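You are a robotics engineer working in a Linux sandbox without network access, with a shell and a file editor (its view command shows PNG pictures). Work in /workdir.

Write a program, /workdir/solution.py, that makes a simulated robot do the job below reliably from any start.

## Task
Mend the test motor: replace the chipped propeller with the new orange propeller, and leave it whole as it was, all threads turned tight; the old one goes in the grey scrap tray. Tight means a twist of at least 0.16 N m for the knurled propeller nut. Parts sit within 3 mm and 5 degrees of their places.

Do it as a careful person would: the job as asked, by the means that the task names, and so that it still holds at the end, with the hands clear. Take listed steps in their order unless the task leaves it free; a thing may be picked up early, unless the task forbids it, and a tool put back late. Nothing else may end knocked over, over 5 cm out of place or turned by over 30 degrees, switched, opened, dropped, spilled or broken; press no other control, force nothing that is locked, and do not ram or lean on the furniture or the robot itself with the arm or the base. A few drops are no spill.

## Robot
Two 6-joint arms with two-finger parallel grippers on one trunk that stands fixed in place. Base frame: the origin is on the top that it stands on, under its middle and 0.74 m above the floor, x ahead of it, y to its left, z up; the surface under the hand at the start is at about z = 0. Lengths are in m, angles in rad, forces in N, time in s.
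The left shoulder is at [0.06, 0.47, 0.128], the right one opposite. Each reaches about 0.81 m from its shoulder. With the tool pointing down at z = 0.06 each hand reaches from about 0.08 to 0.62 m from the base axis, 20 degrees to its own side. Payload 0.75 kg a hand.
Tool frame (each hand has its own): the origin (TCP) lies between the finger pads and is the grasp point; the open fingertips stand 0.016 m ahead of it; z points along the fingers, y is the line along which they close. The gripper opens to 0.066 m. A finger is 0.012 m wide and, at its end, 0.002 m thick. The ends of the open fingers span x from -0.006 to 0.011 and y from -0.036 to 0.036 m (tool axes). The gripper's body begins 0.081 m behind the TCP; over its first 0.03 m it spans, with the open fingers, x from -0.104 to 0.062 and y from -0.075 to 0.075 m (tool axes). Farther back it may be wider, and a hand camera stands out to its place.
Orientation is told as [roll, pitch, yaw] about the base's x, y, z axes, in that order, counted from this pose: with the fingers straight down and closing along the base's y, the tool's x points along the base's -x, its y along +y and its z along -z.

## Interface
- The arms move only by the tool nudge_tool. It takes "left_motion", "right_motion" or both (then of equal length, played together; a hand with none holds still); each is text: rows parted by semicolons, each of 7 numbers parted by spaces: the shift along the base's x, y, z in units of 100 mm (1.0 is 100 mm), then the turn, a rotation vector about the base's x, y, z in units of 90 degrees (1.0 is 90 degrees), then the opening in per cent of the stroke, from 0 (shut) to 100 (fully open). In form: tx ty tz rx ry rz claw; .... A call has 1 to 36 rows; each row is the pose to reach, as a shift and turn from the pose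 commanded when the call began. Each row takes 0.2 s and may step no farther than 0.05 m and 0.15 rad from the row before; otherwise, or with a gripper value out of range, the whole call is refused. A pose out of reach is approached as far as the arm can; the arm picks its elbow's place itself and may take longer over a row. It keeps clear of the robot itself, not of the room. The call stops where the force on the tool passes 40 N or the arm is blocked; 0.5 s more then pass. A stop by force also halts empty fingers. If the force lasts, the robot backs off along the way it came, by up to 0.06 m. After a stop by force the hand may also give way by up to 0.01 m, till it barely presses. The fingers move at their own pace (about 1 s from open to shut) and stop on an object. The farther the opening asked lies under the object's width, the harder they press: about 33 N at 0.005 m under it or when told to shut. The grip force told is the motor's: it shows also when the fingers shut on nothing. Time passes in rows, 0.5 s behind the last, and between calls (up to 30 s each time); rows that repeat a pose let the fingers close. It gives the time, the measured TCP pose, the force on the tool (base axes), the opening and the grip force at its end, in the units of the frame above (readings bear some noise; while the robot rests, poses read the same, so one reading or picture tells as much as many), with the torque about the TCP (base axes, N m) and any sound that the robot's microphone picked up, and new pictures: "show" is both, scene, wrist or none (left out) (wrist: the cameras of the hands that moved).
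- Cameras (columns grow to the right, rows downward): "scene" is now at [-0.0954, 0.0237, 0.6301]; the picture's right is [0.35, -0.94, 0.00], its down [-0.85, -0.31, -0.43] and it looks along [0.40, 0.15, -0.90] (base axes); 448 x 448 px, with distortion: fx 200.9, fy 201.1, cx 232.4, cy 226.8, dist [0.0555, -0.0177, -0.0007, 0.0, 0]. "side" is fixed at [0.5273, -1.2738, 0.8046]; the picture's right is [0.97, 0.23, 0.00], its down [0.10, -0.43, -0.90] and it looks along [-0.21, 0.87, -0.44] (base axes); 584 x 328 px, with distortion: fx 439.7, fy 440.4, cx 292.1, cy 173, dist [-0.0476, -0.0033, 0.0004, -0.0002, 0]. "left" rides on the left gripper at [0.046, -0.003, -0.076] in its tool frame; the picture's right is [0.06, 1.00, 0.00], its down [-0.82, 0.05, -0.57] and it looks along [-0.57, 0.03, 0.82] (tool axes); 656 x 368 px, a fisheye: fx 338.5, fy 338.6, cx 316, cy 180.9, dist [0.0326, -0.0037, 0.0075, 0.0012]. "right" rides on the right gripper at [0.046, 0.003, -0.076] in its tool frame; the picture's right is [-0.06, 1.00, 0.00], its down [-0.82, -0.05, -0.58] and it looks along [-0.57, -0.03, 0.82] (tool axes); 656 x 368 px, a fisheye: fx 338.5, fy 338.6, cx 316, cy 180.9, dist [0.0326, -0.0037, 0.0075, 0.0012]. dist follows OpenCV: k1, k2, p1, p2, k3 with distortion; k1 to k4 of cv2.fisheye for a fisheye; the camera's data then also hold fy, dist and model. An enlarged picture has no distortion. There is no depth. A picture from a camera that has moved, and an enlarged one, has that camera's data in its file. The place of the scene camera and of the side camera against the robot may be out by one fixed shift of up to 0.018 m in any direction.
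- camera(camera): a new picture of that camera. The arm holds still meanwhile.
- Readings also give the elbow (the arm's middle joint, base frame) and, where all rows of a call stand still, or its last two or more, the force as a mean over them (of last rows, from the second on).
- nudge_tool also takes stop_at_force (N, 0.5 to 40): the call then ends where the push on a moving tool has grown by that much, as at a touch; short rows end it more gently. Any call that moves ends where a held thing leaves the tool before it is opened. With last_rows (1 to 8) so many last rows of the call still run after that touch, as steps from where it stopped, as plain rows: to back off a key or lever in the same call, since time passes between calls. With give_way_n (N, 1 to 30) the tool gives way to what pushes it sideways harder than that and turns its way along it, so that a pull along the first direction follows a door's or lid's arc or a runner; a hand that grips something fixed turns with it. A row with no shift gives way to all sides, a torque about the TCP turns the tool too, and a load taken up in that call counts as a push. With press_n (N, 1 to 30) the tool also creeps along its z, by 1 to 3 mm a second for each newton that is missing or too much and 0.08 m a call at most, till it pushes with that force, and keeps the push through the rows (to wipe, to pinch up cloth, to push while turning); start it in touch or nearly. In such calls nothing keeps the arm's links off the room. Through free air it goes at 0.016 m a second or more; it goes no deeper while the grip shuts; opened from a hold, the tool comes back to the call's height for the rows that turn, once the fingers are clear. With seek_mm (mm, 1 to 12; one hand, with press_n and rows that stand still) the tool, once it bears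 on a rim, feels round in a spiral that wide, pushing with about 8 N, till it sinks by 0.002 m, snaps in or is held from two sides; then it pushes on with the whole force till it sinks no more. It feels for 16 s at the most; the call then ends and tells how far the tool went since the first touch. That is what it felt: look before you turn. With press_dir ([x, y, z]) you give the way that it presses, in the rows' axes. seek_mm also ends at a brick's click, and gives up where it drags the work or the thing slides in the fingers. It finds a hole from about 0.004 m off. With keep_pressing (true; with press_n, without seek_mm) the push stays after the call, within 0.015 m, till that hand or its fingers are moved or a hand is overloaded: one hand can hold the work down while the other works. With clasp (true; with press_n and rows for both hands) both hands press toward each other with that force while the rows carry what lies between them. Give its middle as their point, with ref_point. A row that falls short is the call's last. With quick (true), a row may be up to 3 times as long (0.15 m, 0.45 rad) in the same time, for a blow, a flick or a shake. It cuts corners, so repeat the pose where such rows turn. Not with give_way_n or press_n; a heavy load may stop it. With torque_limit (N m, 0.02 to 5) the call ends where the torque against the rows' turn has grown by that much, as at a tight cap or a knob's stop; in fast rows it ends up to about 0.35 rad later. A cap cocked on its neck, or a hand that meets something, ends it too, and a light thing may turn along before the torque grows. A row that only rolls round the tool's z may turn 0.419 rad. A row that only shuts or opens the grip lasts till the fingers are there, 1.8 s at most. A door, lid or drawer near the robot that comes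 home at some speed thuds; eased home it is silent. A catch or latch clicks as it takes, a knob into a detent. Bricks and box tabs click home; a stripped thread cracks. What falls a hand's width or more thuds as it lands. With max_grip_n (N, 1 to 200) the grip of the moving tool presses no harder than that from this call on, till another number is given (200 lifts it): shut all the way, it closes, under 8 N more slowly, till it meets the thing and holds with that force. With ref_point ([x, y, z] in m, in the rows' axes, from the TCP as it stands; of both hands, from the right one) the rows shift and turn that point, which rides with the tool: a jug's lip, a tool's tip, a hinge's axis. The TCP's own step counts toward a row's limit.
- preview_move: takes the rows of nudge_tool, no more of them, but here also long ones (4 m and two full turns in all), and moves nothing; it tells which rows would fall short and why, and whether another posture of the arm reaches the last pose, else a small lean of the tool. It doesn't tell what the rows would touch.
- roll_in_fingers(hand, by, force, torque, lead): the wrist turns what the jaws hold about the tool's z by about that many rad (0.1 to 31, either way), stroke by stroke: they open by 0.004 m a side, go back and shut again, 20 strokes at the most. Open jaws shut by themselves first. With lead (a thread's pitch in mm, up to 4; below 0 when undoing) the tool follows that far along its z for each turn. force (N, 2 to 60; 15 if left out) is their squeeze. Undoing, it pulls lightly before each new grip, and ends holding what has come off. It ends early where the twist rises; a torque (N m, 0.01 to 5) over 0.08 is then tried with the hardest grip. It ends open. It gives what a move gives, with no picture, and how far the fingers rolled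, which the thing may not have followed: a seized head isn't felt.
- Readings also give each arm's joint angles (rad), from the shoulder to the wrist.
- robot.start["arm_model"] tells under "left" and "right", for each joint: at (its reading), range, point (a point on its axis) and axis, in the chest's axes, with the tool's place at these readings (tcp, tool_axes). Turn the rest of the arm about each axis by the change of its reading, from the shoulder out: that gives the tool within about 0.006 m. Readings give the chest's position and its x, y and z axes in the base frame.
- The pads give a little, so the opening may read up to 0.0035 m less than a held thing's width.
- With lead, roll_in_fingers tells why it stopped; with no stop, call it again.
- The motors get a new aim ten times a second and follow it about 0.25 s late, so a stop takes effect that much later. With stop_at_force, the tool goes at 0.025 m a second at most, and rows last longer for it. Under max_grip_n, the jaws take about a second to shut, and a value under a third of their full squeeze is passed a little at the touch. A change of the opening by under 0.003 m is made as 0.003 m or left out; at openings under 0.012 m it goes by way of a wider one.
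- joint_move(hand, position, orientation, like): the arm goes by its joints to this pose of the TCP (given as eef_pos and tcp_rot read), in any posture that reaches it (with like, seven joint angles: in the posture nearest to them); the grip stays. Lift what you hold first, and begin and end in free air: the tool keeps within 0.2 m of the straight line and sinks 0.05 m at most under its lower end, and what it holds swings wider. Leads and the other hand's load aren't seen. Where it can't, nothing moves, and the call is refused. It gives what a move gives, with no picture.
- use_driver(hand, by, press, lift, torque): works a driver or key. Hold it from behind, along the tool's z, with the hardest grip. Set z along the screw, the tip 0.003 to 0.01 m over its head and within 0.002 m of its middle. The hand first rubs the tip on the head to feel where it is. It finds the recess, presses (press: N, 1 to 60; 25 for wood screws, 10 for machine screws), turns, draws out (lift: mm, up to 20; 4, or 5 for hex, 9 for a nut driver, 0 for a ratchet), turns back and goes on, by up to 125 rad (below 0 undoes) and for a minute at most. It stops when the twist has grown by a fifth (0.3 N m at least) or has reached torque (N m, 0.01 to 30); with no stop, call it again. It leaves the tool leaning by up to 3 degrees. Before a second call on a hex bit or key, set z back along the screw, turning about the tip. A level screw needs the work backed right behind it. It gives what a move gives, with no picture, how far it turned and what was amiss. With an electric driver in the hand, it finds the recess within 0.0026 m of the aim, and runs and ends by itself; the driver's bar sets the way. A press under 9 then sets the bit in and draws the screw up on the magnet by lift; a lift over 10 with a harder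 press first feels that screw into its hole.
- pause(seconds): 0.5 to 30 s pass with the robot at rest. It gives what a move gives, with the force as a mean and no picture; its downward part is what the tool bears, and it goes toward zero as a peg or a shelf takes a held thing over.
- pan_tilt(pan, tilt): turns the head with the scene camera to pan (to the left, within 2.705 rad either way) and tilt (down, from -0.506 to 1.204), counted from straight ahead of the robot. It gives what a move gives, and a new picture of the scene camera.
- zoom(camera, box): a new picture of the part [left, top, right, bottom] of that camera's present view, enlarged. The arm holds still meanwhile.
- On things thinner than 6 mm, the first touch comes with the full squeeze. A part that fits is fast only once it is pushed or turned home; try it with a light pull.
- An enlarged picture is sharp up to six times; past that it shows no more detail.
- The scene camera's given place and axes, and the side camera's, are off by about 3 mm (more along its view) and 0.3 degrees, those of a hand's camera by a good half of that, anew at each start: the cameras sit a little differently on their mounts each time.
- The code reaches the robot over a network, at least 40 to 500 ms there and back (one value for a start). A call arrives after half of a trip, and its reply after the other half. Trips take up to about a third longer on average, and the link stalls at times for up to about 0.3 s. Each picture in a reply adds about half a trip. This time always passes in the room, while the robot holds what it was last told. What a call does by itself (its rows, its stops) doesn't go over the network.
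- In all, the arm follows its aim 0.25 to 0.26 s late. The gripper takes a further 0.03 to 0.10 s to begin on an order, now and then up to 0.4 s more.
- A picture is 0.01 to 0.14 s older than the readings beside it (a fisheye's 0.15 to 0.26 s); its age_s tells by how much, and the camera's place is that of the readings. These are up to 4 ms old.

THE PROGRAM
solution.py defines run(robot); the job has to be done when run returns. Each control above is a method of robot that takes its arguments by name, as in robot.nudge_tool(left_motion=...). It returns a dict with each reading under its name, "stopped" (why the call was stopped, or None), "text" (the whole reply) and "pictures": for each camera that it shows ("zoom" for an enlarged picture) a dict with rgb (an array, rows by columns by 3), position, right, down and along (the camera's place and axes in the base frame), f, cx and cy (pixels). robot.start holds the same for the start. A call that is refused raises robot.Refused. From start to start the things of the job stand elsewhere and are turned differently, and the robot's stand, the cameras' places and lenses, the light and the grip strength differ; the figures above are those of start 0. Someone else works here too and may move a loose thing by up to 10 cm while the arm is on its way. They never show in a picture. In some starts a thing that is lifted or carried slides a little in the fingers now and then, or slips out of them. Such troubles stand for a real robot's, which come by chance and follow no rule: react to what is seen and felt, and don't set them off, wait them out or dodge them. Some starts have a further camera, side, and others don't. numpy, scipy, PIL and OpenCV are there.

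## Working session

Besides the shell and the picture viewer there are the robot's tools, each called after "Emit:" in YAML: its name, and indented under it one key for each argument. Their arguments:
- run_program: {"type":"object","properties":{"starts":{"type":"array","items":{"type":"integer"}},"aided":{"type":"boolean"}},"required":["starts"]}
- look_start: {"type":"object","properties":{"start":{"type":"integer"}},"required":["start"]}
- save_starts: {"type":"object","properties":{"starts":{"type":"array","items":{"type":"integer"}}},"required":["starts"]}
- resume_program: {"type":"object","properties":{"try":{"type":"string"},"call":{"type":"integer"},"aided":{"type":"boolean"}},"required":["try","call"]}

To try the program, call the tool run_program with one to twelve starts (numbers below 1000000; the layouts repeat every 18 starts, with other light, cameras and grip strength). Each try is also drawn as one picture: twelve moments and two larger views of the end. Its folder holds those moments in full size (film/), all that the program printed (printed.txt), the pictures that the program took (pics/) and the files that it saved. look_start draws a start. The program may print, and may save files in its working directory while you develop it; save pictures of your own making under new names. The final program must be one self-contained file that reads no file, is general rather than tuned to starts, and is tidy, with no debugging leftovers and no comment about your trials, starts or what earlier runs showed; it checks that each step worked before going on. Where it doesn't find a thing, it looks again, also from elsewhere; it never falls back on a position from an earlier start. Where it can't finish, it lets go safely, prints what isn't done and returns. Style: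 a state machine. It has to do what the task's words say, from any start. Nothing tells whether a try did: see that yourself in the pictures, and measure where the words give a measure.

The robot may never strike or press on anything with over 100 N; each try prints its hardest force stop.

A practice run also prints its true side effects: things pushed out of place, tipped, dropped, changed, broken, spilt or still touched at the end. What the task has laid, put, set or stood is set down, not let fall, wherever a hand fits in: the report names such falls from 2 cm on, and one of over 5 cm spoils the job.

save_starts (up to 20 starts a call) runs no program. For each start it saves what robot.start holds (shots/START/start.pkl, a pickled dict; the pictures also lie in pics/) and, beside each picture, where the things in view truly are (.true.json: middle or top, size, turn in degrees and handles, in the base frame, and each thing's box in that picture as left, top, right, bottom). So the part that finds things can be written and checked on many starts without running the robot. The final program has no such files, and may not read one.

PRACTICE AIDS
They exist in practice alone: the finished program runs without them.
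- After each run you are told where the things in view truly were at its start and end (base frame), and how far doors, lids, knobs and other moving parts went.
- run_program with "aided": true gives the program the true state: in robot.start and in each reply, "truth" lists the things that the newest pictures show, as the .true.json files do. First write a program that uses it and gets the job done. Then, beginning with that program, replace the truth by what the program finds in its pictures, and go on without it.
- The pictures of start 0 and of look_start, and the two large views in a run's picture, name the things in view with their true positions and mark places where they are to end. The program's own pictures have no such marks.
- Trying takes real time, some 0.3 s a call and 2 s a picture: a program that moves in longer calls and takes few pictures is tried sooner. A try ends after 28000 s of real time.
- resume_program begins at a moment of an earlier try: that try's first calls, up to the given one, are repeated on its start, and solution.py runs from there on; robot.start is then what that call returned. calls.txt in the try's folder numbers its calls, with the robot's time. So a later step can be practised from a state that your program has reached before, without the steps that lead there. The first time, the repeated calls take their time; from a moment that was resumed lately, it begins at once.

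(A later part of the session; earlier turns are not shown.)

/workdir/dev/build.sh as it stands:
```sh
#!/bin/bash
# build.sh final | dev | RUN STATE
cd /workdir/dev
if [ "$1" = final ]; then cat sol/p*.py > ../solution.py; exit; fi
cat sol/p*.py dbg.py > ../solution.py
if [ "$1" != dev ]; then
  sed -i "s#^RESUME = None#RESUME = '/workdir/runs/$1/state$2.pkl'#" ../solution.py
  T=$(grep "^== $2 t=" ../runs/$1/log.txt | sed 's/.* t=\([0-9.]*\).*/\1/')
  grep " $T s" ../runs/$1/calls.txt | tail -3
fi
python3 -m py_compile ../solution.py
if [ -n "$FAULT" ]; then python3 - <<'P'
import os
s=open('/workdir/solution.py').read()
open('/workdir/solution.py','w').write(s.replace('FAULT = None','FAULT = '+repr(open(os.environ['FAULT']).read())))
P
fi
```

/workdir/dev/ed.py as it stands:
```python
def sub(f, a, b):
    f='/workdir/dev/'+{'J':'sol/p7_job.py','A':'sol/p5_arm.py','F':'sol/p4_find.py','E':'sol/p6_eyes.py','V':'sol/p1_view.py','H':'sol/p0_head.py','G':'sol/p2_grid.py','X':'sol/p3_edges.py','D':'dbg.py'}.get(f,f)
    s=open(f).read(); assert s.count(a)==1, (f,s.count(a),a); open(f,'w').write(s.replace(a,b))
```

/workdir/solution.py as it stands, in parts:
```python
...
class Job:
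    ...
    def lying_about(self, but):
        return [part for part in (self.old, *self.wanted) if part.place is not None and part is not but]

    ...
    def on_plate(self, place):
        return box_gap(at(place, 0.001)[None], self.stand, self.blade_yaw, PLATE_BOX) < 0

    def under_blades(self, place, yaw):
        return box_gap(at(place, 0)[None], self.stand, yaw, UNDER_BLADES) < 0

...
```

```bash
cd /workdir/dev; cp -r sol sol_bak6; python3 - <<'P'
from ed import sub
sub('J', "if part.is_ring and 0.5 < score < 0.8:", "if part.is_ring and 0.35 < score < 0.8:")
sub('J', """        hemmed = [part for part in self.lying_about(self.held) if self.under_blades(part.place, self.blade_yaw)]
""", """        hemmed = [part for part in self.lying_about(self.held)
                  if self.under_blades(part.place, self.blade_yaw) or self.on_plate(part.place) and not self.on_motor]
""")
P
./build.sh final; awk 'length>120' ../solution.py | head; wc -l ../solution.py; sed -n 1,200p sol/p0_head.py; cat sol/p5_arm.py
```

```text
1971 ../solution.py
"""Replace the chipped propeller of the test motor, with the left arm.

The grid of the cutting mat tells where the hand's camera truly is, so all places
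are kept in the frame of that grid.  Lengths are in m, angles in rad, forces in N.
"""
import math
from collections import Counter
from dataclasses import dataclass, replace
from enum import Enum, auto
from functools import cache

import cv2
import numpy as np
from scipy.spatial.transform import Rotation

UP = np.array([0.0, 0.0, 1.0])
FINGERS_DOWN = np.diag([-1.0, 1.0, -1.0])


class Trouble(Exception):
    """A step did not work out."""


# ---------------------------------------------------------------- geometry

def turn_by(vector):
    return Rotation.from_rotvec(vector).as_matrix()


def turn_of(matrix):
    return Rotation.from_matrix(matrix).as_rotvec()


def tool_axes(yaw, pitch=0.0):
    """The hand's camera looks toward yaw; pitch swings the fingertips that way, about their closing line."""
    return turn_by(yaw * UP) @ turn_by([0, -pitch, 0]) @ FINGERS_DOWN


def yaw_of(axes):
    return math.atan2(-axes[0, 1], axes[1, 1])


def pitch_of(axes):
    return math.atan2(-axes[2, 0], -axes[2, 2])


def heading(yaw):
    return np.array([math.cos(yaw), math.sin(yaw), 0.0])


def unit(vectors):
    return vectors / (np.linalg.norm(vectors, axis=-1, keepdims=True) + 1e-12)


def bearing(vector):
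    return math.atan2(vector[1], vector[0])


def nearest(angle, to=0.0, period=2 * math.pi):
    return to + (angle - to + period / 2) % period - period / 2


def at(place, z):
    return np.array([place[0], place[1], z], float)


def apart(a, b):
    return math.hypot(a[0] - b[0], a[1] - b[1])


def box_gap(points, place, yaw, box):
    """How far the nearest point is from a level box (half length, half width, bottom, top); below zero inside."""
    half_length, half_width, bottom, top = box
    local = (points - at(place, place[2] + (bottom + top) / 2)) @ turn_by(yaw * UP)
    beyond = np.abs(local) - [half_length, half_width, (top - bottom) / 2]
    return float(np.min(np.linalg.norm(np.maximum(beyond, 0), axis=1) + np.minimum(beyond.max(1), 0)))


def robust_fit(residuals, scale, prior, start=None):
    """Least squares that shrugs off outliers; the unknowns are drawn toward zero by their prior."""
    pull = 1 / np.asarray(prior, float) ** 2
    x = np.zeros(len(pull)) if start is None else np.array(start, float)
    for k in range(8):
        r = residuals(x)
        slope = np.column_stack([(residuals(x + 1e-5 * e) - r) / 1e-5 for e in np.eye(len(x))])
        weight = 1 / (1 + (r / (scale * max(1.0, 4 / (1 + k)))) ** 2) ** 2 / scale ** 2
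        weighted = (slope * weight[:, None]).T
        x -= np.linalg.solve(weighted @ slope + np.diag(pull), weighted @ r + pull * x)
    return x, residuals(x)


# ---------------------------------------------------------------- the arm

JOINTS = [0, 1, 3, 4, 5, 6]
SHOULDER, ELBOW, ROLL = 1, 2, 5
ROLL_RANGE = 3.03
FULL_GAP = 0.066
STRETCH = 0.585          # the wrist's distance from the shoulder up to which the arm steers well
FOLDED = 0.22            # nearer than this, the hand may meet the arm's own base
LINK_LENGTH = 0.303      # of the upper arm and of the forearm
HAND_LENGTH = 0.2        # from the wrist to the TCP


class Arm:
    """An arm steered by its joints, so that their sag and friction can be made up for.

    place and axes are the tool's true pose: the reading with the error that the camera last showed.
    """

    def __init__(self, robot, side):
        self.robot, self.side = robot, side
        model = robot.start["arm_model"][side]
        chest, frame = np.array(robot.start["chest position"]), np.array(robot.start["chest axes"]).T
        self.pivots = chest + np.array(model["point"])[JOINTS] @ frame.T
        self.hinges = unit(np.array(model["axis"])[JOINTS] @ frame.T)
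        self.rest, self.ranges = np.array(model["at"])[JOINTS], np.array(model["range"])[JOINTS].T
        self.rest_place = chest + frame @ model["tcp"]
        self.rest_axes = Rotation.from_matrix(frame @ np.array(model["tool_axes"]).T).as_matrix()
        self.shoulder = self.pivots[SHOULDER]
        self.place_error, self.axes_error = np.zeros(3), np.eye(3)
        self.learnt_lag = np.zeros((2, 6))
        self.opening, self.heard = 100, ""
        self.least_width = -1.0              # under this the fingers have lost what they carry
        self.note(robot.start)
        self.aim = None

    def note(self, reply):
        def read(name):
            return np.array(reply[f"{self.side}_{name}"], float)

        self.read_place = read("eef_pos")
        self.read_axes = Rotation.from_euler("xyz", read("tcp_rot")).as_matrix() @ FINGERS_DOWN
        self.joints = self.solve(self.read_place, self.read_axes, read("joint angles")[JOINTS])
        self.force, self.twist = read("force"), float(read("wrist_torque")[2])
        self.width, self.still = float(read("gripper_width")), False
        self.heard += str(reply.get("heard") or "")

    def come_to_rest(self):
        """Pictures are older than their readings, so they are taken only once the arm has stood for a while."""
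        if not self.still:
            self.note(self.robot.pause(seconds=0.5))
            self.still = True

    @property
    def place(self):
        return self.read_place + self.place_error

    @property
    def axes(self):
        return self.axes_error @ self.read_axes

    def forward(self, joints):
        """The tool's place and axes, and their slopes, at these joint angles."""
        axes, shift, pivots, hinges = np.eye(3), np.zeros(3), [], []
        for pivot, hinge, change in zip(self.pivots, self.hinges, joints - self.rest):
            pivots.append(axes @ pivot + shift)
            hinges.append(axes @ hinge)
            turn = turn_by(hinge * change)
            shift, axes = shift + axes @ (pivot - turn @ pivot), axes @ turn
        place = axes @ self.rest_place + shift
        return place, axes @ self.rest_axes, np.hstack([np.cross(hinges, place - np.array(pivots)), hinges]).T

    def solve(self, place, axes, joints):
        joints = joints.copy()
        for _ in range(40):
            here, facing, slopes = self.forward(joints)
            error = np.r_[place - here, turn_of(axes @ facing.T)]
            if np.abs(error).max() < 1e-6:
                break
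            step = np.linalg.solve(slopes.T @ slopes + 1e-6 * np.eye(6), slopes.T @ error)
            joints += step * min(1.0, 0.2 / np.abs(step).max())
        return joints

    def posture(self, place, axes):
        """Joint angles that put the tool truly at this pose."""
        seed = self.joints.copy()
        seed[0] = -bearing(place - self.shoulder)
        seed[ROLL] = nearest(yaw_of(axes) + seed[0])
        return self.solve(place - self.place_error, self.axes_error.T @ axes, seed)

    def wrist(self, place, axes):
        """The way from the shoulder to the wrist at this pose."""
        return place - self.place_error - HAND_LENGTH * self.axes_error.T @ axes[:, 2] - self.shoulder

    def stretch(self, place, axes):
        return float(np.linalg.norm(self.wrist(place, axes)))

    def elbow_side(self, place, axes):
        """How far to the left the back of the elbow stands at this pose."""
        x, y, z = wrist = self.wrist(place, axes)
        slope = math.atan2(math.hypot(x, y), z) - math.acos(min(self.stretch(place, axes) / (2 * LINK_LENGTH), 1))
        back = turn_by(bearing(wrist) * UP) @ [LINK_LENGTH * math.sin(slope) - 0.085, 0.03, 0]
        return (self.shoulder + self.place_error + back)[1]

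    def reaching(self, place, yaw, pitch=0.0, about=None, limit=STRETCH):
        """The tool's axes, with as little outward lean (about a level line) as brings the place within reach."""
        across = bearing(place - self.shoulder) - math.pi / 2
        hinge = heading(across if about is None else nearest(about, across, math.pi))
        for lean in np.arange(0, 0.7, 0.005):
            axes = turn_by(lean * hinge) @ tool_axes(yaw, pitch)
            if self.stretch(place, axes) < limit:
                return axes
        raise Trouble("a place is out of reach")

    def can_take(self, place, axes):
        """Whether a pose lies well within the arm's reach and the ranges of its joints."""
        if not FOLDED < self.stretch(place, axes) < STRETCH:
            return False
        joints = self.posture(place, axes)
        return bool(np.all((joints > self.ranges[0] + 0.12) & (joints < self.ranges[1] - 0.12)))

    def roll_for(self, place, yaw):
        """The last joint's angle at which the tool has this yaw."""
        return nearest(yaw - bearing(place - self.shoulder))

    def lags(self, joints):
        """How far each joint's aim leads it when it moves backward (first row) or forward."""
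        far = apart(self.forward(joints)[0], self.shoulder) - 0.26
        sag = np.array([-0.7, -11 - 60 * far, -7.5, 0, 1.5, 0]) / 1000
        friction = np.array([2.9, 14 + 25 * far, 8.5, 2.5, 5, 3]) / 1000
        return np.array([sag - friction, sag + friction]) + self.learnt_lag

    def send(self, rows, **options):
        """Play rows of shift, turn and opening; gives why they were stopped, if they were."""
        text = ";".join(" ".join(f"{x:.6f}" for x in (*shift * 10, *turn / (math.pi / 2), opening))
                        for shift, turn, opening in rows)
        try:
            reply = self.robot.nudge_tool(**{f"{self.side}_motion": text}, **options)
        except self.robot.Refused as refusal:
            self.aim = None
            raise Trouble(f"a move was refused ({refusal})")
        self.note(reply)
        stopped = reply["stopped"] or next((key for key in reply if "out of reach" in key), None)
        if stopped:
            self.aim = None
        return stopped

    def take_aim(self):
        """Make the commanded pose known again: a move by the joints to where the arm already is."""
        self.aim = self.joints + self.lags(self.joints).mean(0)
        place, axes, _ = self.forward(self.aim)
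        try:
            self.note(self.robot.joint_move(
                hand=self.side, position=place.tolist(), like=np.insert(self.aim, 2, 0).tolist(),
                orientation=Rotation.from_matrix(axes @ FINGERS_DOWN).as_euler("xyz").tolist()))
        except self.robot.Refused:
            self.aim = self.joints.copy()

    def follow(self, aims, openings=None, **options):
        """Aim the joints at these angles in turn, with rows between them where a step is too long."""
        if self.aim is None:
            self.take_aim()
        steps = []
        for before, aim, opening in zip([self.aim] + aims, aims, openings or [self.opening] * len(aims)):
            motion = self.forward((before + aim) / 2)[2] @ (aim - before)
            count = math.ceil(max(np.linalg.norm(motion[:3]) / 0.045, np.linalg.norm(motion[3:]) / 0.14, 1))
            steps += [(before + (aim - before) * k / count, opening) for k in range(1, count + 1)]
        for first in range(0, len(steps), 22):
            place, axes, _ = self.forward(self.aim)
            poses = [(*self.forward(aim)[:2], opening) for aim, opening in steps[first:first + 22]]
            self.aim = steps[first + len(poses) - 1][0]
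            stopped = self.send([(p - place, turn_of(a @ axes.T), opening) for p, a, opening in poses], **options)
            if stopped:
                raise Trouble(f"a move was stopped ({stopped})")
            if self.width < self.least_width:
                self.least_width = -1.0
                raise Trouble("it is no longer in the fingers")

    def sparing(self, move):
        """The same small move with the stiffest joints left still, where others can stand in."""
        slopes = self.forward(self.joints)[2] * np.array([5, 5, 1, 0.15, 0.15, 0.15])[:, None]
        free = np.ones(6, bool)
        for joint, least in ((SHOULDER, 0.004), (ELBOW, 0.002)):
            if abs(move[joint]) < least:
                free[joint] = False
                move[free] += np.linalg.lstsq(slopes[:, free], slopes[:, joint] * move[joint], rcond=None)[0]
                move[joint] = 0
        return np.where(np.abs(move) < np.array([0.0005, 0, 0, 0.0015, 0.0015, 0.004]), 0, move)

    def go(self, place, axes, pace=0.025):
        """Move the wrist along a line, but not in toward the shoulder, each joint aimed ahead by its lag."""
        if self.aim is None:
            self.take_aim()
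        start, goal = self.joints, self.posture(place, axes)
        if abs(goal[ROLL]) > ROLL_RANGE:
            raise Trouble("the wrist cannot turn that far")
        move, path = goal - start, []
        (here, facing, _), (there, to_face, _) = self.forward(start), self.forward(goal)
        turn = abs(move[ROLL] - move[0]) + np.linalg.norm(to_face[:, 2] - facing[:, 2])
        count = math.ceil(max(np.linalg.norm(there - here) / pace, turn / 0.11, 1))
        ends = np.array([here - HAND_LENGTH * facing[:, 2], there - HAND_LENGTH * to_face[:, 2]]) - self.shoulder
        for t in np.arange(1, count + 1) / count:
            between, wrist = self.forward(start + t * move)[1], [1 - t, t] @ ends
            wrist[:2] *= max(1.0, min([1 - t, t] @ np.hypot(*ends.T[:2]), 0.3) / np.hypot(*wrist[:2]))
            path.append(self.solve(self.shoulder + wrist + HAND_LENGTH * between[:, 2], between, start + t * move))
        if count == 1:
            path = [start + self.sparing(move)]
        aims, lag = [], self.aim - start
        for before, joints in zip([start] + path, path):
            lags, way = self.lags(joints), np.sign(np.round(joints - before, 4))
            resting = 0.8 * np.clip(lag, *lags) + 0.2 * lags.mean(0)
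            lag = np.where(way == 0, resting, np.where(way > 0, lags[1], lags[0]))
            aims.append(joints + lag)
        self.follow(aims)
        missed = np.clip(path[-1] - self.joints, -0.006, 0.006) * (0.45 if count == 1 else 0.2)
        self.learnt_lag = np.clip(self.learnt_lag + np.array([way < 0, way > 0]) * missed, -0.015, 0.015)

    def settle(self, place, axes, within=0.0005, height=0.001, tries=8):
        """Move till the tool is that near to a pose, or bears on something."""
        learnt = self.learnt_lag.copy()
        for _ in range(tries):
            if (apart(place, self.place) < within and abs(place[2] - self.place[2]) < height
                    and np.linalg.norm(turn_of(axes @ self.axes.T)) < 0.012 + 5 * within):
                return
            self.go(place, axes, pace=0.01)
            if self.force[2] > 18:
                self.learnt_lag = learnt
                return

    def slide(self, place, axes, step=0.003):
        """Go up or down in short, steered steps; gives False where something is in the way."""
        way, learnt, stalls = np.sign(place[2] - self.place[2]), self.learnt_lag.copy(), 0
        for _ in range(40):
            height = self.place[2]
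            left = (place[2] - height) * way
            if left < 0.0007:
                return True
            self.go(at(place, height + way * min(step, left)), axes)
            resistance = -way * self.force[2]
            stalls = stalls + 1 if resistance > 11 and (self.place[2] - height) * way < 0.4 * min(step, left) else 0
            if stalls > 1 or resistance > 22:
                break
        self.learnt_lag = learnt
        return False

    def press(self, force, until):
        """Push down harder and harder, up to a force, till that sound is heard; then draw back."""
        depth, stopped = 0.0, None
        while not stopped and until not in self.heard and self.force[2] < force and depth < 0.06:
            step = 0.002 if self.force[2] < 15 else 0.0012
            depth, stopped = depth + step, self.send([(-step * UP, np.zeros(3), self.opening)])
        self.send([((depth + 0.012) * k / 4 * UP, np.zeros(3), self.opening) for k in range(1, 5)])
        self.aim = None

    def grip(self, gap, force=15):
        """Work the fingers, with the arm aimed so that it neither pushes nor sinks meanwhile."""
        if self.aim is None:
            self.take_aim()
        lags, before = self.lags(self.joints), self.opening
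        aim = self.joints + np.clip(self.aim - self.joints, *(0.3 * lags + 0.7 * lags.mean(0)))
        self.opening, self.least_width = min(100.0, 100 * gap / FULL_GAP), -1.0
        self.follow([aim, aim], [before, self.opening], max_grip_n=force)

    def roll(self, to, pace=0.41, **options):
        """Turn the last joint alone to that angle; gives why it stopped short, if it did."""
        if self.aim is None:
            self.take_aim()
        angle = to - self.aim[ROLL]
        turn, count = self.forward(self.aim)[2][3:, ROLL] * angle, max(1, math.ceil(abs(angle) / pace))
        self.aim = np.r_[self.aim[:ROLL], to]
        return self.send([(np.zeros(3), turn * k / count, self.opening) for k in range(1, count + 1)], **options)
```

```bash
cd /workdir/dev; ./build.sh dev; cat dbg.py; cat sh.sh
```

```text
# ================= development wrapper
import pickle, traceback, os
np.set_printoptions(precision=1, suppress=True, linewidth=200)
RESUME = None
TINT = [0, 0]
FAULT = None
def log(*a):
    with open('log.txt', 'a') as f: print(*a, file=f)
_print = print
def print(*a, file=None):
    if file: return _print(*a, file=file)
    _print(*a); log('!!', *a)
class Proxy:
    def __init__(s, robot):
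        s._r = robot; s.start = robot.start; s.Refused = robot.Refused; s.t = robot.start.get('time_s', 0); s.truth = {}; s.n = 0
    def __getattr__(s, k):
        f = getattr(s._r, k)
        def g(**kw):
            r = f(**kw); s.t = r.get('time_s', s.t); s.n += 1
            for o in r.get('truth') or []: s.truth[o['name']] = dict(o, t=s.t)
            for l in r.get('text', '').split('\n'):
                if 'sound' in l.lower() or 'heard' in l.lower(): log('      SOUND', s.t, l, {k: v for k, v in r.items() if 'hear' in k or 'sound' in k})
            if any('out of reach' in x for x in r): log('      SHORT', s.t, k, [v for x, v in r.items() if 'out of reach' in x])
            if r.get('stopped'): log('      STOP', s.t, k, r['stopped'])
            return r
        return g
def mm(x): return np.round(np.asarray(x, float) * 1000, 1)
def wrap(owner, name, after):
    f = owner[name] if isinstance(owner, dict) else getattr(owner, name)
    def g(*a, **k):
        r = f(*a, **k)
        try: after(r, *a, **k)
        except Exception: traceback.print_exc()
        return r
    if isinstance(owner, dict): owner[name] = g
    else: setattr(owner, name, g)
def run(robot):
    P = Proxy(robot); G = globals(); G = Job.work.__globals__
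    def say(*a): log('   ', *a)
    wrap(Eyes, 'look', lambda r, e: say('look', P.t, e.fixed, mm(e.arm.place_error), np.degrees(turn_of(e.arm.axes_error)), 'tcp', mm(e.arm.place)))
    wrap(G, 'blade_direction', lambda r, *a: say('blades', round(math.degrees(r[0]), 1), round(r[1], 2)))
    wrap(G, 'find_rectangle', lambda r, v, g, sp, h, *a: h is TRAY_HALVES and say('trayshare', round(r[2], 2)))
    wrap(G, 'tint_round', lambda r, *a: TINT.__setitem__(slice(None), r))
    wrap(G, 'countersink', lambda r, *a: say('sink', round(r, 1)))
    def swung(r, j, tips, *a):
        if isinstance(tips, Part): tips = a[0]
        P.camera(camera='scene'); o = P.truth.get('thick washer' if j.washer.upside_down else 'knurled propeller nut'); say('swing', P.t, 'tips', mm(j.arm.place + j.arm.axes @ PINCH), 'aim', mm(tips), 'pitch', round(math.degrees(pitch_of(j.arm.axes))), 'F', j.arm.force, 'NU', o and (o['t'], mm(o['centre']), o['tilt']))
    wrap(Job, 'swing', swung); wrap(Job, 'tip_down', swung); wrap(Job, 'tipping_spot', lambda r, *a: say('tipspot', mm(r[0]), round(math.degrees(r[1]))))
    wrap(G, 'find_lock', lambda r, *a: say('lock', np.degrees(r)))
    wrap(G, 'likeness', lambda r, *a: say('likeness', round(r, 2)))
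    _rest = Arm.come_to_rest
    def come_to_rest(a):
        p, st = a.read_place, a.still; _rest(a)
        if not st and np.abs(a.read_place - p).max() > 0.0004: say('creep', mm(a.read_place - p))
    Arm.come_to_rest = come_to_rest
    import zlib
    def pose(v):
        with open('poses.txt', 'a') as f: f.write(f'{zlib.crc32(np.ascontiguousarray(v.rgb).tobytes())} {P.t} ' + ' '.join(f'{x:.6f}' for x in np.r_[v.place, v.axes.ravel()]) + '\n')
    for nm in ('look', 'close_up', 'overview'): wrap(Eyes, nm, lambda r, *a, **k: pose(r))
    wrap(G, 'ring_tilt', lambda r, v, rad, m, *a: say('tilt', mm(r[0] - m), round(math.degrees(r[1]), 1)))
    wrap(G, 'ring_on_shaft', lambda r, *a: say('onshaft', mm(r[0]), round(r[1], 2)))
    wrap(G, 'find_ring', lambda r, v, rad, g, *a, **k: len(rad) == 1 and say('tip', mm(r[0][:2]), 'd', mm(r[0] - g)[:2], round(r[1], 2)))
    wrap(Arm, 'press', lambda r, a, *b, **k: say('press', P.t, r, 'tcp', mm(a.place), 'F', a.force, mm(a.width)))
    wrap(G, 'find_plate', lambda r, *a: say('plate', mm(r[0][:2]), round(math.degrees(r[1]), 1), round(r[2], 2)))
    wrap(Part, 'find', lambda r, p, v, g, *a, **k: (k.get('cell') != 0.0006 and a[-1] != 0.0007) and say('find', p.name, mm(r[0]), 'd', mm(r[0] - g), round(r[1], 2)))
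    wrap(Part, 'recognise', lambda r, p, v, g, *a, **k: say('recog', p.name, round(r, 2), 'tint %.2f %.2f' % tuple(TINT)))
    wrap(Part, 'lie', lambda r, p, v, g, *a, **k: k.get("cell") != 0.0007 and r[0].tilt and say('lie', p.name, mm(r[0].place), round(math.degrees(r[0].yaw)), round(math.degrees(r[0].tilt)), round(r[1], 2)))
    wrap(Job, 'approach', lambda r, j, p, *a, **k: say('approach', mm(p.place), np.degrees(r)))
    wrap(Job, 'likely_places', lambda r, *a: say('likely', [mm(x) for x in r]))
    wrap(Job, 'see_tray', lambda r, j, *a: say('tray', mm(j.tray[0]), round(math.degrees(j.tray[1]), 1)))
    wrap(Job, 'check_hold', lambda r, j: say('hold', r, mm(j.hold), round(math.degrees(j.hold_skew), 1)))
    wrap(Job, 'choose_stance', lambda r, j: say('stance', np.degrees(j.stance), 'mount', mm(j.eyes.mount - j.eyes.told_mount), round(j.eyes.mount_fit, 2), 'mat', mm(j.eyes.mat).ravel()))
    wrap(Arm, 'slide', lambda r, a, p, *b, **k: say('slide', P.t, r, mm(p - a.place), 'z', mm(a.place[2]), 'F', a.force))
    wrap(Arm, 'settle', lambda r, a, p, *b, **k: say('settle', P.t, mm(p - a.place)))
    wrap(Arm, 'grip', lambda r, a, g, *b: say('grip', P.t, mm(g), mm(a.width), 'tcp', mm(a.place), 'F', a.force))
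    wrap(Arm, 'roll', lambda r, a, to, **k: say('roll', P.t, round(to, 2), round(a.joints[ROLL], 3), 'T', a.twist, 'tcp', mm(a.place), 'F', a.force, mm(a.width)))
    if RESUME:
        job = pickle.load(open(RESUME, 'rb')) if False else None
        job = Job.__new__(Job); job.__dict__ = unpack(pickle.load(open(RESUME, 'rb')), P)
    else:
        job = Job(P)
    if FAULT: exec(FAULT, dict(G, job=job, P=P, say=say))
    step = job.next_step; count = [0]
    def next_step():
        st, part = step(); count[0] += 1
        names = ('stand', 'nut', 'washer', 'spinner', 'propeller')
        log(f'== {count[0]} t={P.t} {st.name} {part.name if part else ""}', ' '.join(f"[{n.split()[0][:5]}{n.split()[-1][:3]} {mm(o['centre'])} {o['yaw']:.0f} {o['tilt']:.0f}]" for n, o in P.truth.items() if any(k in n for k in names) and 'centre' in o))
        pickle.dump(pack(job), open(f'state{count[0]}.pkl', 'wb'))
        return st, part
    job.next_step = next_step
    try: job.work()
    except SystemExit: pass
def pack(job):
    parts = [k for k, v in job.__dict__.items() if isinstance(v, Part) and k not in ('held', 'lost')]
    def p(v):
        if isinstance(v, Part): return ('PART', [k for k in parts if getattr(job, k) is v][0])
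        if isinstance(v, (Arm, Eyes, View, Plan)): return ('OBJ', type(v).__name__, {k: p(x) for k, x in v.__dict__.items() if k not in ('robot', 'arm', 'tone')})
        if isinstance(v, list): return [p(x) for x in v]
        return v
    return {k: p(v) for k, v in job.__dict__.items() if k not in ('robot', 'visits', 'troubles') and k not in parts and not callable(v)}, {k: getattr(job, k).__dict__ for k in parts}
def unpack(data, robot):
    d, ps = data; parts = {}
    for k, v in ps.items(): parts[k] = Part.__new__(Part); parts[k].__dict__ = dict(v, tilt=v.get('tilt', 0.0))
    def u(v):
        if isinstance(v, tuple) and len(v) and isinstance(v[0], str) and v[0] == 'PART': return parts[v[1]]
        if isinstance(v, tuple) and len(v) and isinstance(v[0], str) and v[0] == 'OBJ':
            c = dict(Arm=Arm, Eyes=Eyes, View=View, Plan=Plan)[v[1]]; o = c.__new__(c); o.__dict__ = {k: u(x) for k, x in v[2].items()}
            if c is View: o.tone = 50 * np.log(o.rgb.astype(np.float32) + 12)
            return o
        if isinstance(v, list): return [u(x) for x in v]
        return v
    d = {k: u(v) for k, v in d.items()}; d.update(parts, robot=robot, visits=Counter(), troubles=(Trouble, getattr(robot, 'Refused', Trouble), ValueError, cv2.error))
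    d.setdefault('dropped', False); d.setdefault('lock_sides', [d['blade_yaw'] - math.pi / 2] if d['blade_yaw'] else None); d.setdefault('tip_missed', False); d['arm'].__dict__.setdefault('least_width', -1.0); d.pop('nut_upside_down', False)
    d['arm'].robot = d['eyes'].robot = robot; d['eyes'].arm = d['arm']
    return d
#!/bin/bash
# sh.sh RUN [regex]: state lines with nut/washer truth
grep -E "^==|^!!|STOP|${2:-XXXX}" /workdir/runs/$1/log.txt | sed -E 's/\[(orang|white|chipp)[a-z]* \[[^]]*\] [-0-9]* [-0-9]*\] ?//g; s/array//g; s/  +/ /g; s/motorsta/ST/; s/thickwas/WA/; s/knurlnut/NU/' | cut -c1-${3:-150}
```

Emit:
run_program:
  starts: [400,401,402,403,404,405,406,407,408,409,410,411]
  aided: true

```text
start 400: the program ran to its end; ended at 768 s after 598 calls; force stops 0; side effects: none; picture: runs/065_start400/film.png
truly, at the start (base frame, m): motor test stand middle [0.431, 0.086, 0.061], turned -88.0 degrees; orange propeller middle [0.457, 0.284, 0.006], turned -99.0 degrees; white spinner cone middle [0.431, 0.086, 0.115], turned -88.0 degrees; chipped propeller middle [0.431, 0.096, 0.083], turned -88.0 degrees; scrap top [0.287, -0.06, 0.004], turned -97.0 degrees; grey scrap tray middle [0.287, -0.06, 0.011], turned -97.0 degrees; yellow supply lead middle [0.316, -0.251, 0.003]; yellow plug middle [0.355, -0.29, 0.006], turned -90.0 degrees; leaflet middle [0.636, -0.004, 0.133], turned -87.0 degrees; white plug middle [0.374, -0.343, 0.006], turned -90.0 degrees; white lead middle [0.279, -0.395, 0.002]
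truly, at the end (base frame, m): motor test stand middle [0.43, 0.087, 0.061], turned -88.0 degrees; orange propeller middle [0.43, 0.087, 0.083], turned 92.0 degrees; white spinner cone middle [0.43, 0.087, 0.115], turned -95.0 degrees; chipped propeller middle [0.297, -0.063, 0.01], turned 174.0 degrees; scrap top [0.287, -0.059, 0.004], turned -97.0 degrees; white lead middle [0.279, -0.395, 0.002]; white plug middle [0.374, -0.447, 0.006], turned -90.0 degrees; red plug middle [0.378, -0.493, 0.006], turned -90.0 degrees; white plug middle [0.374, -0.343, 0.006], turned -90.0 degrees; yellow plug middle [0.355, -0.29, 0.006], turned -90.0 degrees; yellow supply lead middle [0.316, -0.251, 0.003]; purple hard-case pack middle [0.472, -0.625, 0.028], turned -90.0 degrees
The motor is mended.

start 401: the program ran to its end; ended at 974 s after 644 calls; force stops 0; side effects: none; picture: runs/065_start401/film.png
truly, at the start (base frame, m): motor test stand middle [0.388, 0.048, 0.061], turned -82.0 degrees; orange propeller middle [0.255, 0.214, 0.006], turned 178.0 degrees; white spinner cone middle [0.388, 0.048, 0.115], turned -82.0 degrees; chipped propeller middle [0.386, 0.058, 0.083], turned -82.0 degrees; scrap top [0.194, -0.119, 0.004], turned -84.0 degrees; grey scrap tray middle [0.194, -0.119, 0.011], turned -84.0 degrees; yellow supply lead middle [0.266, -0.251, 0.003]; yellow plug middle [0.305, -0.29, 0.006], turned -90.0 degrees; leaflet middle [0.597, 0.072, 0.133], turned -92.0 degrees; white plug middle [0.324, -0.343, 0.006], turned -90.0 degrees; white lead middle [0.229, -0.395, 0.002]; white plug middle [0.324, -0.447, 0.006], turned -90.0 degrees
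truly, at the end (base frame, m): motor test stand middle [0.388, 0.048, 0.061], turned -82.0 degrees; orange propeller middle [0.237, 0.161, 0.006], turned 178.0 degrees; thick washer middle [0.432, 0.251, 0.004], turned -10.0 degrees; knurled propeller nut middle [0.233, 0.004, 0.007], turned -53.0 degrees; white spinner cone middle [0.239, 0.108, 0.024], turned -112.0 degrees; chipped propeller middle [0.205, -0.121, 0.01], turned -173.0 degrees; scrap top [0.194, -0.119, 0.004], turned -84.0 degrees; white plug middle [0.324, -0.447, 0.006], turned -90.0 degrees; white lead middle [0.229, -0.395, 0.002]; red plug middle [0.328, -0.493, 0.006], turned -90.0 degrees; white plug middle [0.324, -0.343, 0.006], turned -90.0 degrees; yellow plug middle [0.305, -0.29, 0.006], turned -90.0 degrees; yellow supply lead middle [0.266, -0.251, 0.003]; purple hard-case pack middle [0.422, -0.625, 0.028], turned -90.0 degrees; grey scrap tray middle [0.194, -0.119, 0.011], turned -84.0 degrees
PICK_UP (new propeller): it is not where it was
While looking for the new propeller: the hand cannot get at that place
SEARCH (new propeller): it cannot be found
While looking for the new propeller: the hand cannot get at that place
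SEARCH (new propeller): it cannot be found
While looking for the new propeller: the hand cannot get at that place
SEARCH (new propeller): it cannot be found
While looking for the new propeller: the hand cannot get at that place
SEARCH (new propeller): it cannot be found
While looking for the new propeller: the hand cannot get at that place
SEARCH (new propeller): it cannot be found
While looking for the new propeller: the hand cannot get at that place
SEARCH (new propeller): it cannot be found
While looking for the new propeller: the hand cannot get at that place
SEARCH (new propeller): it cannot be found
While looking for the new propeller: the hand cannot get at that place
SEARCH (new propeller): it cannot be found
While looking for the new propeller: the hand cannot get at that place
SEARCH (new propeller): it cannot be found
While looking for the new propeller: the hand cannot get at that place
SEARCH (new propeller): it cannot be found
Not done: the new propeller is not on the motor; the washer is not on the motor; the nut is not on the motor; the spinner is not on the motor; the nut is not tight; the spinner has not snapped home.

start 402: the program ran to its end; ended at 686 s after 582 calls; force stops 0; side effects: none; picture: runs/065_start402/film.png
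truly, at the start (base frame, m): motor test stand middle [0.289, 0.057, 0.061], turned -107.0 degrees; orange propeller middle [0.254, 0.212, 0.006], turned 178.0 degrees; white spinner cone middle [0.289, 0.057, 0.115], turned -107.0 degrees; chipped propeller middle [0.292, 0.067, 0.083], turned -107.0 degrees; scrap top [0.272, -0.092, 0.004], turned -94.0 degrees; grey scrap tray middle [0.272, -0.092, 0.011], turned -94.0 degrees; yellow supply lead middle [0.316, -0.251, 0.003]; yellow plug middle [0.355, -0.29, 0.006], turned -90.0 degrees; leaflet middle [0.629, 0.174, 0.133], turned -85.0 degrees; white plug middle [0.374, -0.343, 0.006], turned -90.0 degrees; white lead middle [0.279, -0.395, 0.002]; white plug middle [0.374, -0.447, 0.006], turned -90.0 degrees
truly, at the end (base frame, m): motor test stand middle [0.289, 0.057, 0.061], turned -108.0 degrees; orange propeller middle [0.29, 0.058, 0.083], turned -107.0 degrees; white spinner cone middle [0.289, 0.057, 0.115], turned -107.0 degrees; chipped propeller middle [0.267, -0.093, 0.01], turned 177.0 degrees; scrap top [0.272, -0.09, 0.004], turned -94.0 degrees; white lead middle [0.279, -0.395, 0.002]; white plug middle [0.374, -0.447, 0.006], turned -90.0 degrees; red plug middle [0.378, -0.493, 0.006], turned -90.0 degrees; white plug middle [0.374, -0.343, 0.006], turned -90.0 degrees; yellow plug middle [0.355, -0.29, 0.006], turned -90.0 degrees; yellow supply lead middle [0.316, -0.251, 0.003]; purple hard-case pack middle [0.472, -0.625, 0.028], turned -90.0 degrees; grey scrap tray middle [0.272, -0.09, 0.011], turned -94.0 degrees
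The motor is mended.

start 403: the program ran to its end; ended at 817 s after 601 calls; force stops 0; side effects: none; picture: runs/065_start403/film.png
truly, at the start (base frame, m): motor test stand middle [0.315, 0.146, 0.061], turned -25.0 degrees; orange propeller middle [0.296, 0.281, 0.006], turned -6.0 degrees; white spinner cone middle [0.315, 0.146, 0.115], turned -25.0 degrees; chipped propeller middle [0.306, 0.151, 0.083], turned -25.0 degrees; scrap top [0.201, -0.063, 0.004], turned -83.0 degrees; purple hard-case pack middle [0.422, -0.575, 0.028], turned -90.0 degrees; red plug middle [0.328, -0.443, 0.006], turned -90.0 degrees; white plug middle [0.324, -0.397, 0.006], turned -90.0 degrees; white plug middle [0.324, -0.293, 0.006], turned -90.0 degrees; white lead middle [0.229, -0.345, 0.002]; yellow plug middle [0.305, -0.24, 0.006], turned -90.0 degrees; yellow supply lead middle [0.266, -0.201, 0.003]
truly, at the end (base frame, m): motor test stand middle [0.315, 0.146, 0.061], turned -26.0 degrees; orange propeller middle [0.315, 0.145, 0.083], turned 152.0 degrees; white spinner cone middle [0.315, 0.146, 0.115], turned -26.0 degrees; chipped propeller middle [0.212, -0.064, 0.01], turned -174.0 degrees; scrap top [0.201, -0.063, 0.004], turned -83.0 degrees; purple hard-case pack middle [0.422, -0.575, 0.028], turned -90.0 degrees; red plug middle [0.328, -0.443, 0.006], turned -90.0 degrees; white plug middle [0.324, -0.397, 0.006], turned -90.0 degrees; white plug middle [0.324, -0.293, 0.006], turned -90.0 degrees; white lead middle [0.229, -0.345, 0.002]; yellow plug middle [0.305, -0.24, 0.006], turned -90.0 degrees; yellow supply lead middle [0.266, -0.201, 0.003]
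PICK_UP (nut): it is not where it was
The motor is mended.

start 404: the program ran to its end; ended at 696 s after 587 calls; force stops 0; side effects: none; picture: runs/065_start404/film.png
truly, at the start (base frame, m): motor test stand middle [0.369, 0.073, 0.061], turned -64.0 degrees; orange propeller middle [0.24, 0.244, 0.006], turned -21.0 degrees; white spinner cone middle [0.369, 0.073, 0.115], turned -64.0 degrees; chipped propeller middle [0.365, 0.082, 0.083], turned -64.0 degrees; scrap top [0.245, -0.111, 0.004], turned -83.0 degrees; grey scrap tray middle [0.245, -0.111, 0.011], turned -83.0 degrees; yellow supply lead middle [0.316, -0.251, 0.003]; yellow plug middle [0.355, -0.29, 0.006], turned -90.0 degrees; leaflet middle [0.632, 0.106, 0.133], turned -88.0 degrees; white plug middle [0.374, -0.343, 0.006], turned -90.0 degrees; white lead middle [0.279, -0.395, 0.002]
truly, at the end (base frame, m): motor test stand middle [0.369, 0.073, 0.061], turned -65.0 degrees; orange propeller middle [0.368, 0.073, 0.083], turned 116.0 degrees; white spinner cone middle [0.369, 0.073, 0.115], turned -55.0 degrees; chipped propeller middle [0.257, -0.111, 0.01], turned -172.0 degrees; scrap top [0.245, -0.109, 0.004], turned -83.0 degrees; white lead middle [0.279, -0.395, 0.002]; white plug middle [0.374, -0.447, 0.006], turned -90.0 degrees; red plug middle [0.378, -0.493, 0.006], turned -90.0 degrees; white plug middle [0.374, -0.343, 0.006], turned -90.0 degrees; yellow plug middle [0.355, -0.29, 0.006], turned -90.0 degrees; yellow supply lead middle [0.316, -0.251, 0.003]; purple hard-case pack middle [0.472, -0.625, 0.028], turned -90.0 degrees; grey scrap tray middle [0.245, -0.109, 0.011], turned -83.0 degrees
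The motor is mended.

start 405: the program ran to its end; ended at 848 s after 606 calls; force stops 0; side effects: none; picture: runs/065_start405/film.png
truly, at the start (base frame, m): motor test stand middle [0.444, 0.046, 0.061], turned -98.0 degrees; orange propeller middle [0.198, 0.113, 0.006], turned 167.0 degrees; white spinner cone middle [0.444, 0.046, 0.115], turned -98.0 degrees; chipped propeller middle [0.446, 0.056, 0.083], turned -98.0 degrees; scrap top [0.294, -0.122, 0.004], turned -88.0 degrees; grey scrap tray middle [0.294, -0.122, 0.011], turned -88.0 degrees; yellow supply lead middle [0.316, -0.251, 0.003]; yellow plug middle [0.355, -0.29, 0.006], turned -90.0 degrees; white plug middle [0.374, -0.343, 0.006], turned -90.0 degrees; white lead middle [0.279, -0.395, 0.002]; white plug middle [0.374, -0.447, 0.006], turned -90.0 degrees; leaflet middle [0.653, 0.069, 0.133], turned -90.0 degrees; red plug middle [0.378, -0.493, 0.006], turned -90.0 degrees
truly, at the end (base frame, m): motor test stand middle [0.446, 0.045, 0.061], turned -98.0 degrees; orange propeller middle [0.446, 0.046, 0.083], turned -98.0 degrees; white spinner cone middle [0.446, 0.045, 0.115], turned -98.0 degrees; chipped propeller middle [0.304, -0.13, 0.01], turned -170.0 degrees; scrap top [0.293, -0.12, 0.004], turned -88.0 degrees; white lead middle [0.279, -0.395, 0.002]; white plug middle [0.374, -0.447, 0.006], turned -90.0 degrees; red plug middle [0.378, -0.493, 0.006], turned -90.0 degrees; white plug middle [0.374, -0.343, 0.006], turned -90.0 degrees; yellow plug middle [0.355, -0.29, 0.006], turned -90.0 degrees; yellow supply lead middle [0.316, -0.251, 0.003]; purple hard-case pack middle [0.472, -0.625, 0.028], turned -90.0 degrees; grey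 scrap tray middle [0.293, -0.12, 0.011], turned -88.0 degrees
The motor is mended.

start 406: the program ran to its end; ended at 681 s after 553 calls; force stops 0; side effects: none; picture: runs/065_start406/film.png
truly, at the start (base frame, m): motor test stand middle [0.344, 0.117, 0.061], turned -66.0 degrees; orange propeller middle [0.254, 0.319, 0.006], turned -39.0 degrees; white spinner cone middle [0.344, 0.117, 0.115], turned -66.0 degrees; chipped propeller middle [0.34, 0.126, 0.083], turned -66.0 degrees; scrap top [0.23, -0.069, 0.004], turned -72.0 degrees; grey scrap tray middle [0.23, -0.069, 0.011], turned -72.0 degrees; leaflet middle [0.566, 0.057, 0.133], turned -88.0 degrees; yellow supply lead middle [0.266, -0.251, 0.003]; yellow plug middle [0.305, -0.29, 0.006], turned -90.0 degrees; white plug middle [0.324, -0.343, 0.006], turned -90.0 degrees
truly, at the end (base frame, m): motor test stand middle [0.345, 0.117, 0.061], turned -66.0 degrees; orange propeller middle [0.345, 0.117, 0.083], turned 114.0 degrees; white spinner cone middle [0.345, 0.117, 0.115], turned -54.0 degrees; chipped propeller middle [0.241, -0.067, 0.01], turned -162.0 degrees; scrap top [0.23, -0.069, 0.004], turned -72.0 degrees; white plug middle [0.324, -0.447, 0.006], turned -90.0 degrees; white lead middle [0.229, -0.395, 0.002]; white plug middle [0.324, -0.343, 0.006], turned -90.0 degrees; red plug middle [0.328, -0.493, 0.006], turned -90.0 degrees; yellow plug middle [0.305, -0.29, 0.006], turned -90.0 degrees; yellow supply lead middle [0.266, -0.251, 0.003]; purple hard-case pack middle [0.422, -0.625, 0.028], turned -90.0 degrees; grey scrap tray middle [0.23, -0.069, 0.011], turned -72.0 degrees
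The motor is mended.

start 407: the program ran to its end; ended at 896 s after 560 calls; force stops 0; side effects: none; picture: runs/065_start407/film.png
truly, at the start (base frame, m): motor test stand middle [0.344, 0.16, 0.061], turned -71.0 degrees; orange propeller middle [0.367, 0.332, 0.006], turned -1.0 degrees; white spinner cone middle [0.344, 0.16, 0.115], turned -71.0 degrees; chipped propeller middle [0.341, 0.169, 0.083], turned -71.0 degrees; scrap top [0.292, 0.012, 0.004], turned -91.0 degrees; purple hard-case pack middle [0.472, -0.525, 0.028], turned -90.0 degrees; red plug middle [0.378, -0.393, 0.006], turned -90.0 degrees; white plug middle [0.374, -0.347, 0.006], turned -90.0 degrees; white lead middle [0.279, -0.295, 0.002]; white plug middle [0.374, -0.243, 0.006], turned -90.0 degrees; yellow plug middle [0.355, -0.19, 0.006], turned -90.0 degrees; yellow supply lead middle [0.316, -0.151, 0.003]; green receiver battery middle [0.358, -0.85, 0.015], turned -6.0 degrees; leaflet middle [0.623, 0.198, 0.133], turned -91.0 degrees; orange receiver middle [0.258, -0.85, 0.009], turned -170.0 degrees
truly, at the end (base frame, m): motor test stand middle [0.344, 0.16, 0.061], turned -71.0 degrees; orange propeller middle [0.343, 0.161, 0.083], turned 109.0 degrees; white spinner cone middle [0.344, 0.16, 0.115], turned -69.0 degrees; chipped propeller middle [0.303, 0.01, 0.01], turned 178.0 degrees; scrap top [0.292, 0.012, 0.004], turned -91.0 degrees; purple hard-case pack middle [0.472, -0.525, 0.028], turned -90.0 degrees; red plug middle [0.378, -0.393, 0.006], turned -90.0 degrees; white plug middle [0.374, -0.347, 0.006], turned -90.0 degrees; white lead middle [0.279, -0.295, 0.002]; white plug middle [0.374, -0.243, 0.006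], turned -90.0 degrees; yellow plug middle [0.355, -0.19, 0.006], turned -90.0 degrees; yellow supply lead middle [0.316, -0.151, 0.003]; green receiver battery middle [0.358, -0.85, 0.015], turned -6.0 degrees; orange receiver middle [0.258, -0.85, 0.009], turned -170.0 degrees
The motor is mended.

start 408: the program ran to its end; ended at 845 s after 612 calls; force stops 0; side effects: none; picture: runs/065_start408/film.png
truly, at the start (base frame, m): motor test stand middle [0.375, 0.141, 0.061], turned -92.0 degrees; orange propeller middle [0.365, 0.355, 0.006], turned -48.0 degrees; white spinner cone middle [0.375, 0.141, 0.115], turned -92.0 degrees; chipped propeller middle [0.375, 0.151, 0.083], turned -92.0 degrees; scrap top [0.229, -0.085, 0.004], turned -66.0 degrees; white plug middle [0.374, -0.447, 0.006], turned -90.0 degrees; red plug middle [0.378, -0.493, 0.006], turned -90.0 degrees; white plug middle [0.374, -0.343, 0.006], turned -90.0 degrees; white lead middle [0.279, -0.395, 0.002]; purple hard-case pack middle [0.472, -0.625, 0.028], turned -90.0 degrees; yellow plug middle [0.355, -0.29, 0.006], turned -90.0 degrees; yellow supply lead middle [0.316, -0.251, 0.003]
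truly, at the end (base frame, m): motor test stand middle [0.37, 0.144, 0.061], turned -92.0 degrees; orange propeller middle [0.371, 0.145, 0.083], turned 89.0 degrees; white spinner cone middle [0.37, 0.144, 0.115], turned -91.0 degrees; chipped propeller middle [0.24, -0.084, 0.01], turned -155.0 degrees; scrap top [0.229, -0.085, 0.004], turned -66.0 degrees; white plug middle [0.374, -0.447, 0.006], turned -90.0 degrees; red plug middle [0.378, -0.493, 0.006], turned -90.0 degrees; white plug middle [0.374, -0.343, 0.006], turned -90.0 degrees; white lead middle [0.279, -0.395, 0.002]; purple hard-case pack middle [0.472, -0.625, 0.028], turned -90.0 degrees; yellow plug middle [0.355, -0.29, 0.006], turned -90.0 degrees; yellow supply lead middle [0.316, -0.251, 0.003]
PICK_UP (washer): it is not where it was
SCREW_ON (nut): the fingers missed the nut
The motor is mended.

start 409: the program ran to its end; ended at 1054 s after 721 calls; force stops 0; side effects: none; picture: runs/065_start409/film.png
truly, at the start (base frame, m): motor test stand middle [0.326, 0.129, 0.061], turned -97.0 degrees; orange propeller middle [0.274, 0.304, 0.006], turned 30.0 degrees; white spinner cone middle [0.326, 0.129, 0.115], turned -97.0 degrees; chipped propeller middle [0.327, 0.139, 0.083], turned -97.0 degrees; scrap top [0.277, -0.07, 0.004], turned -73.0 degrees; red plug middle [0.378, -0.493, 0.006], turned -90.0 degrees; white plug middle [0.374, -0.447, 0.006], turned -90.0 degrees; white plug middle [0.374, -0.343, 0.006], turned -90.0 degrees; white lead middle [0.279, -0.395, 0.002]; purple hard-case pack middle [0.472, -0.625, 0.028], turned -90.0 degrees; yellow plug middle [0.355, -0.29, 0.006], turned -90.0 degrees; yellow supply lead middle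 [0.316, -0.251, 0.003]; leaflet middle [0.618, 0.117, 0.133], turned -87.0 degrees
truly, at the end (base frame, m): motor test stand middle [0.326, 0.129, 0.061], turned -97.0 degrees; orange propeller middle [0.326, 0.13, 0.083], turned 82.0 degrees; white spinner cone middle [0.326, 0.129, 0.115], turned -98.0 degrees; chipped propeller middle [0.286, -0.069, 0.01], turned -163.0 degrees; scrap top [0.277, -0.07, 0.004], turned -73.0 degrees; white plug middle [0.374, -0.447, 0.006], turned -90.0 degrees; red plug middle [0.378, -0.493, 0.006], turned -90.0 degrees; white plug middle [0.374, -0.343, 0.006], turned -90.0 degrees; white lead middle [0.279, -0.395, 0.002]; purple hard-case pack middle [0.472, -0.625, 0.028], turned -90.0 degrees; yellow plug middle [0.355, -0.29, 0.006], turned -90.0 degrees; yellow supply lead middle [0.316, -0.251, 0.003]
PICK_UP (nut): a move was stopped (stopped in row 7 (left hand): the held thing left the tool; the commanded pose is now the measured one)
PICK_UP (nut): a move was stopped (stopped in row 2 (left hand): the arm was blocked (upper arm on something outside); the commanded pose is now the measured one)
The motor is mended.

start 410: the program ran to its end; ended at 781 s after 599 calls; force stops 0; side effects: none; picture: runs/065_start410/film.png
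truly, at the start (base frame, m): motor test stand middle [0.411, 0.073, 0.061], turned -110.0 degrees; orange propeller middle [0.337, 0.238, 0.006], turned -176.0 degrees; white spinner cone middle [0.411, 0.073, 0.115], turned -110.0 degrees; chipped propeller middle [0.414, 0.082, 0.083], turned -110.0 degrees; scrap top [0.285, -0.098, 0.004], turned -77.0 degrees; grey scrap tray middle [0.285, -0.098, 0.011], turned -77.0 degrees; yellow supply lead middle [0.316, -0.251, 0.003]; yellow plug middle [0.355, -0.29, 0.006], turned -90.0 degrees; leaflet middle [0.624, -0.004, 0.133], turned -88.0 degrees; white plug middle [0.374, -0.343, 0.006], turned -90.0 degrees; white lead middle [0.279, -0.395, 0.002]; white plug middle [0.374, -0.447, 0.006], turned -90.0 degrees
truly, at the end (base frame, m): motor test stand middle [0.411, 0.073, 0.061], turned -110.0 degrees; orange propeller middle [0.412, 0.073, 0.083], turned 70.0 degrees; white spinner cone middle [0.411, 0.073, 0.115], turned -99.0 degrees; chipped propeller middle [0.275, -0.105, 0.01], turned 14.0 degrees; scrap top [0.285, -0.098, 0.004], turned -77.0 degrees; white lead middle [0.279, -0.395, 0.002]; white plug middle [0.374, -0.447, 0.006], turned -90.0 degrees; red plug middle [0.378, -0.493, 0.006], turned -90.0 degrees; white plug middle [0.374, -0.343, 0.006], turned -90.0 degrees; yellow plug middle [0.355, -0.29, 0.006], turned -90.0 degrees; yellow supply lead middle [0.316, -0.251, 0.003]; purple hard-case pack middle [0.472, -0.625, 0.028], turned -90.0 degrees; grey scrap tray middle [0.285, -0.098, 0.011], turned -77.0 degrees
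PICK_UP (new propeller): it is not where it was
The motor is mended.

start 411: the program ran to its end; ended at 851 s after 575 calls; force stops 0; side effects: none; picture: runs/065_start411/film.png
truly, at the start (base frame, m): motor test stand middle [0.382, 0.099, 0.061], turned -67.0 degrees; orange propeller middle [0.33, 0.285, 0.006], turned 151.0 degrees; white spinner cone middle [0.382, 0.099, 0.115], turned -67.0 degrees; chipped propeller middle [0.379, 0.108, 0.083], turned -67.0 degrees; scrap top [0.263, -0.123, 0.004], turned -76.0 degrees; grey scrap tray middle [0.263, -0.123, 0.011], turned -76.0 degrees; yellow supply lead middle [0.316, -0.25, 0.003]; yellow plug middle [0.355, -0.29, 0.006], turned -90.0 degrees; leaflet middle [0.618, 0.097, 0.133], turned -86.0 degrees; white plug middle [0.375, -0.343, 0.006], turned -90.0 degrees; white lead middle [0.279, -0.395, 0.002]; white plug middle [0.375, -0.447, 0.006], turned -90.0 degrees
truly, at the end (base frame, m): motor test stand middle [0.381, 0.099, 0.061], turned -68.0 degrees; orange propeller middle [0.381, 0.1, 0.083], turned -68.0 degrees; white spinner cone middle [0.381, 0.099, 0.115], turned -68.0 degrees; chipped propeller middle [0.276, -0.125, 0.01], turned -164.0 degrees; scrap top [0.263, -0.123, 0.004], turned -76.0 degrees; white lead middle [0.279, -0.395, 0.002]; white plug middle [0.375, -0.447, 0.006], turned -90.0 degrees; red plug middle [0.378, -0.493, 0.006], turned -90.0 degrees; white plug middle [0.375, -0.343, 0.006], turned -90.0 degrees; yellow plug middle [0.355, -0.29, 0.006], turned -90.0 degrees; yellow supply lead middle [0.316, -0.25, 0.003]; purple hard-case pack middle [0.472, -0.625, 0.028], turned -90.0 degrees; grey scrap tray middle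 [0.263, -0.123, 0.011], turned -76.0 degrees
The motor is mended.
```

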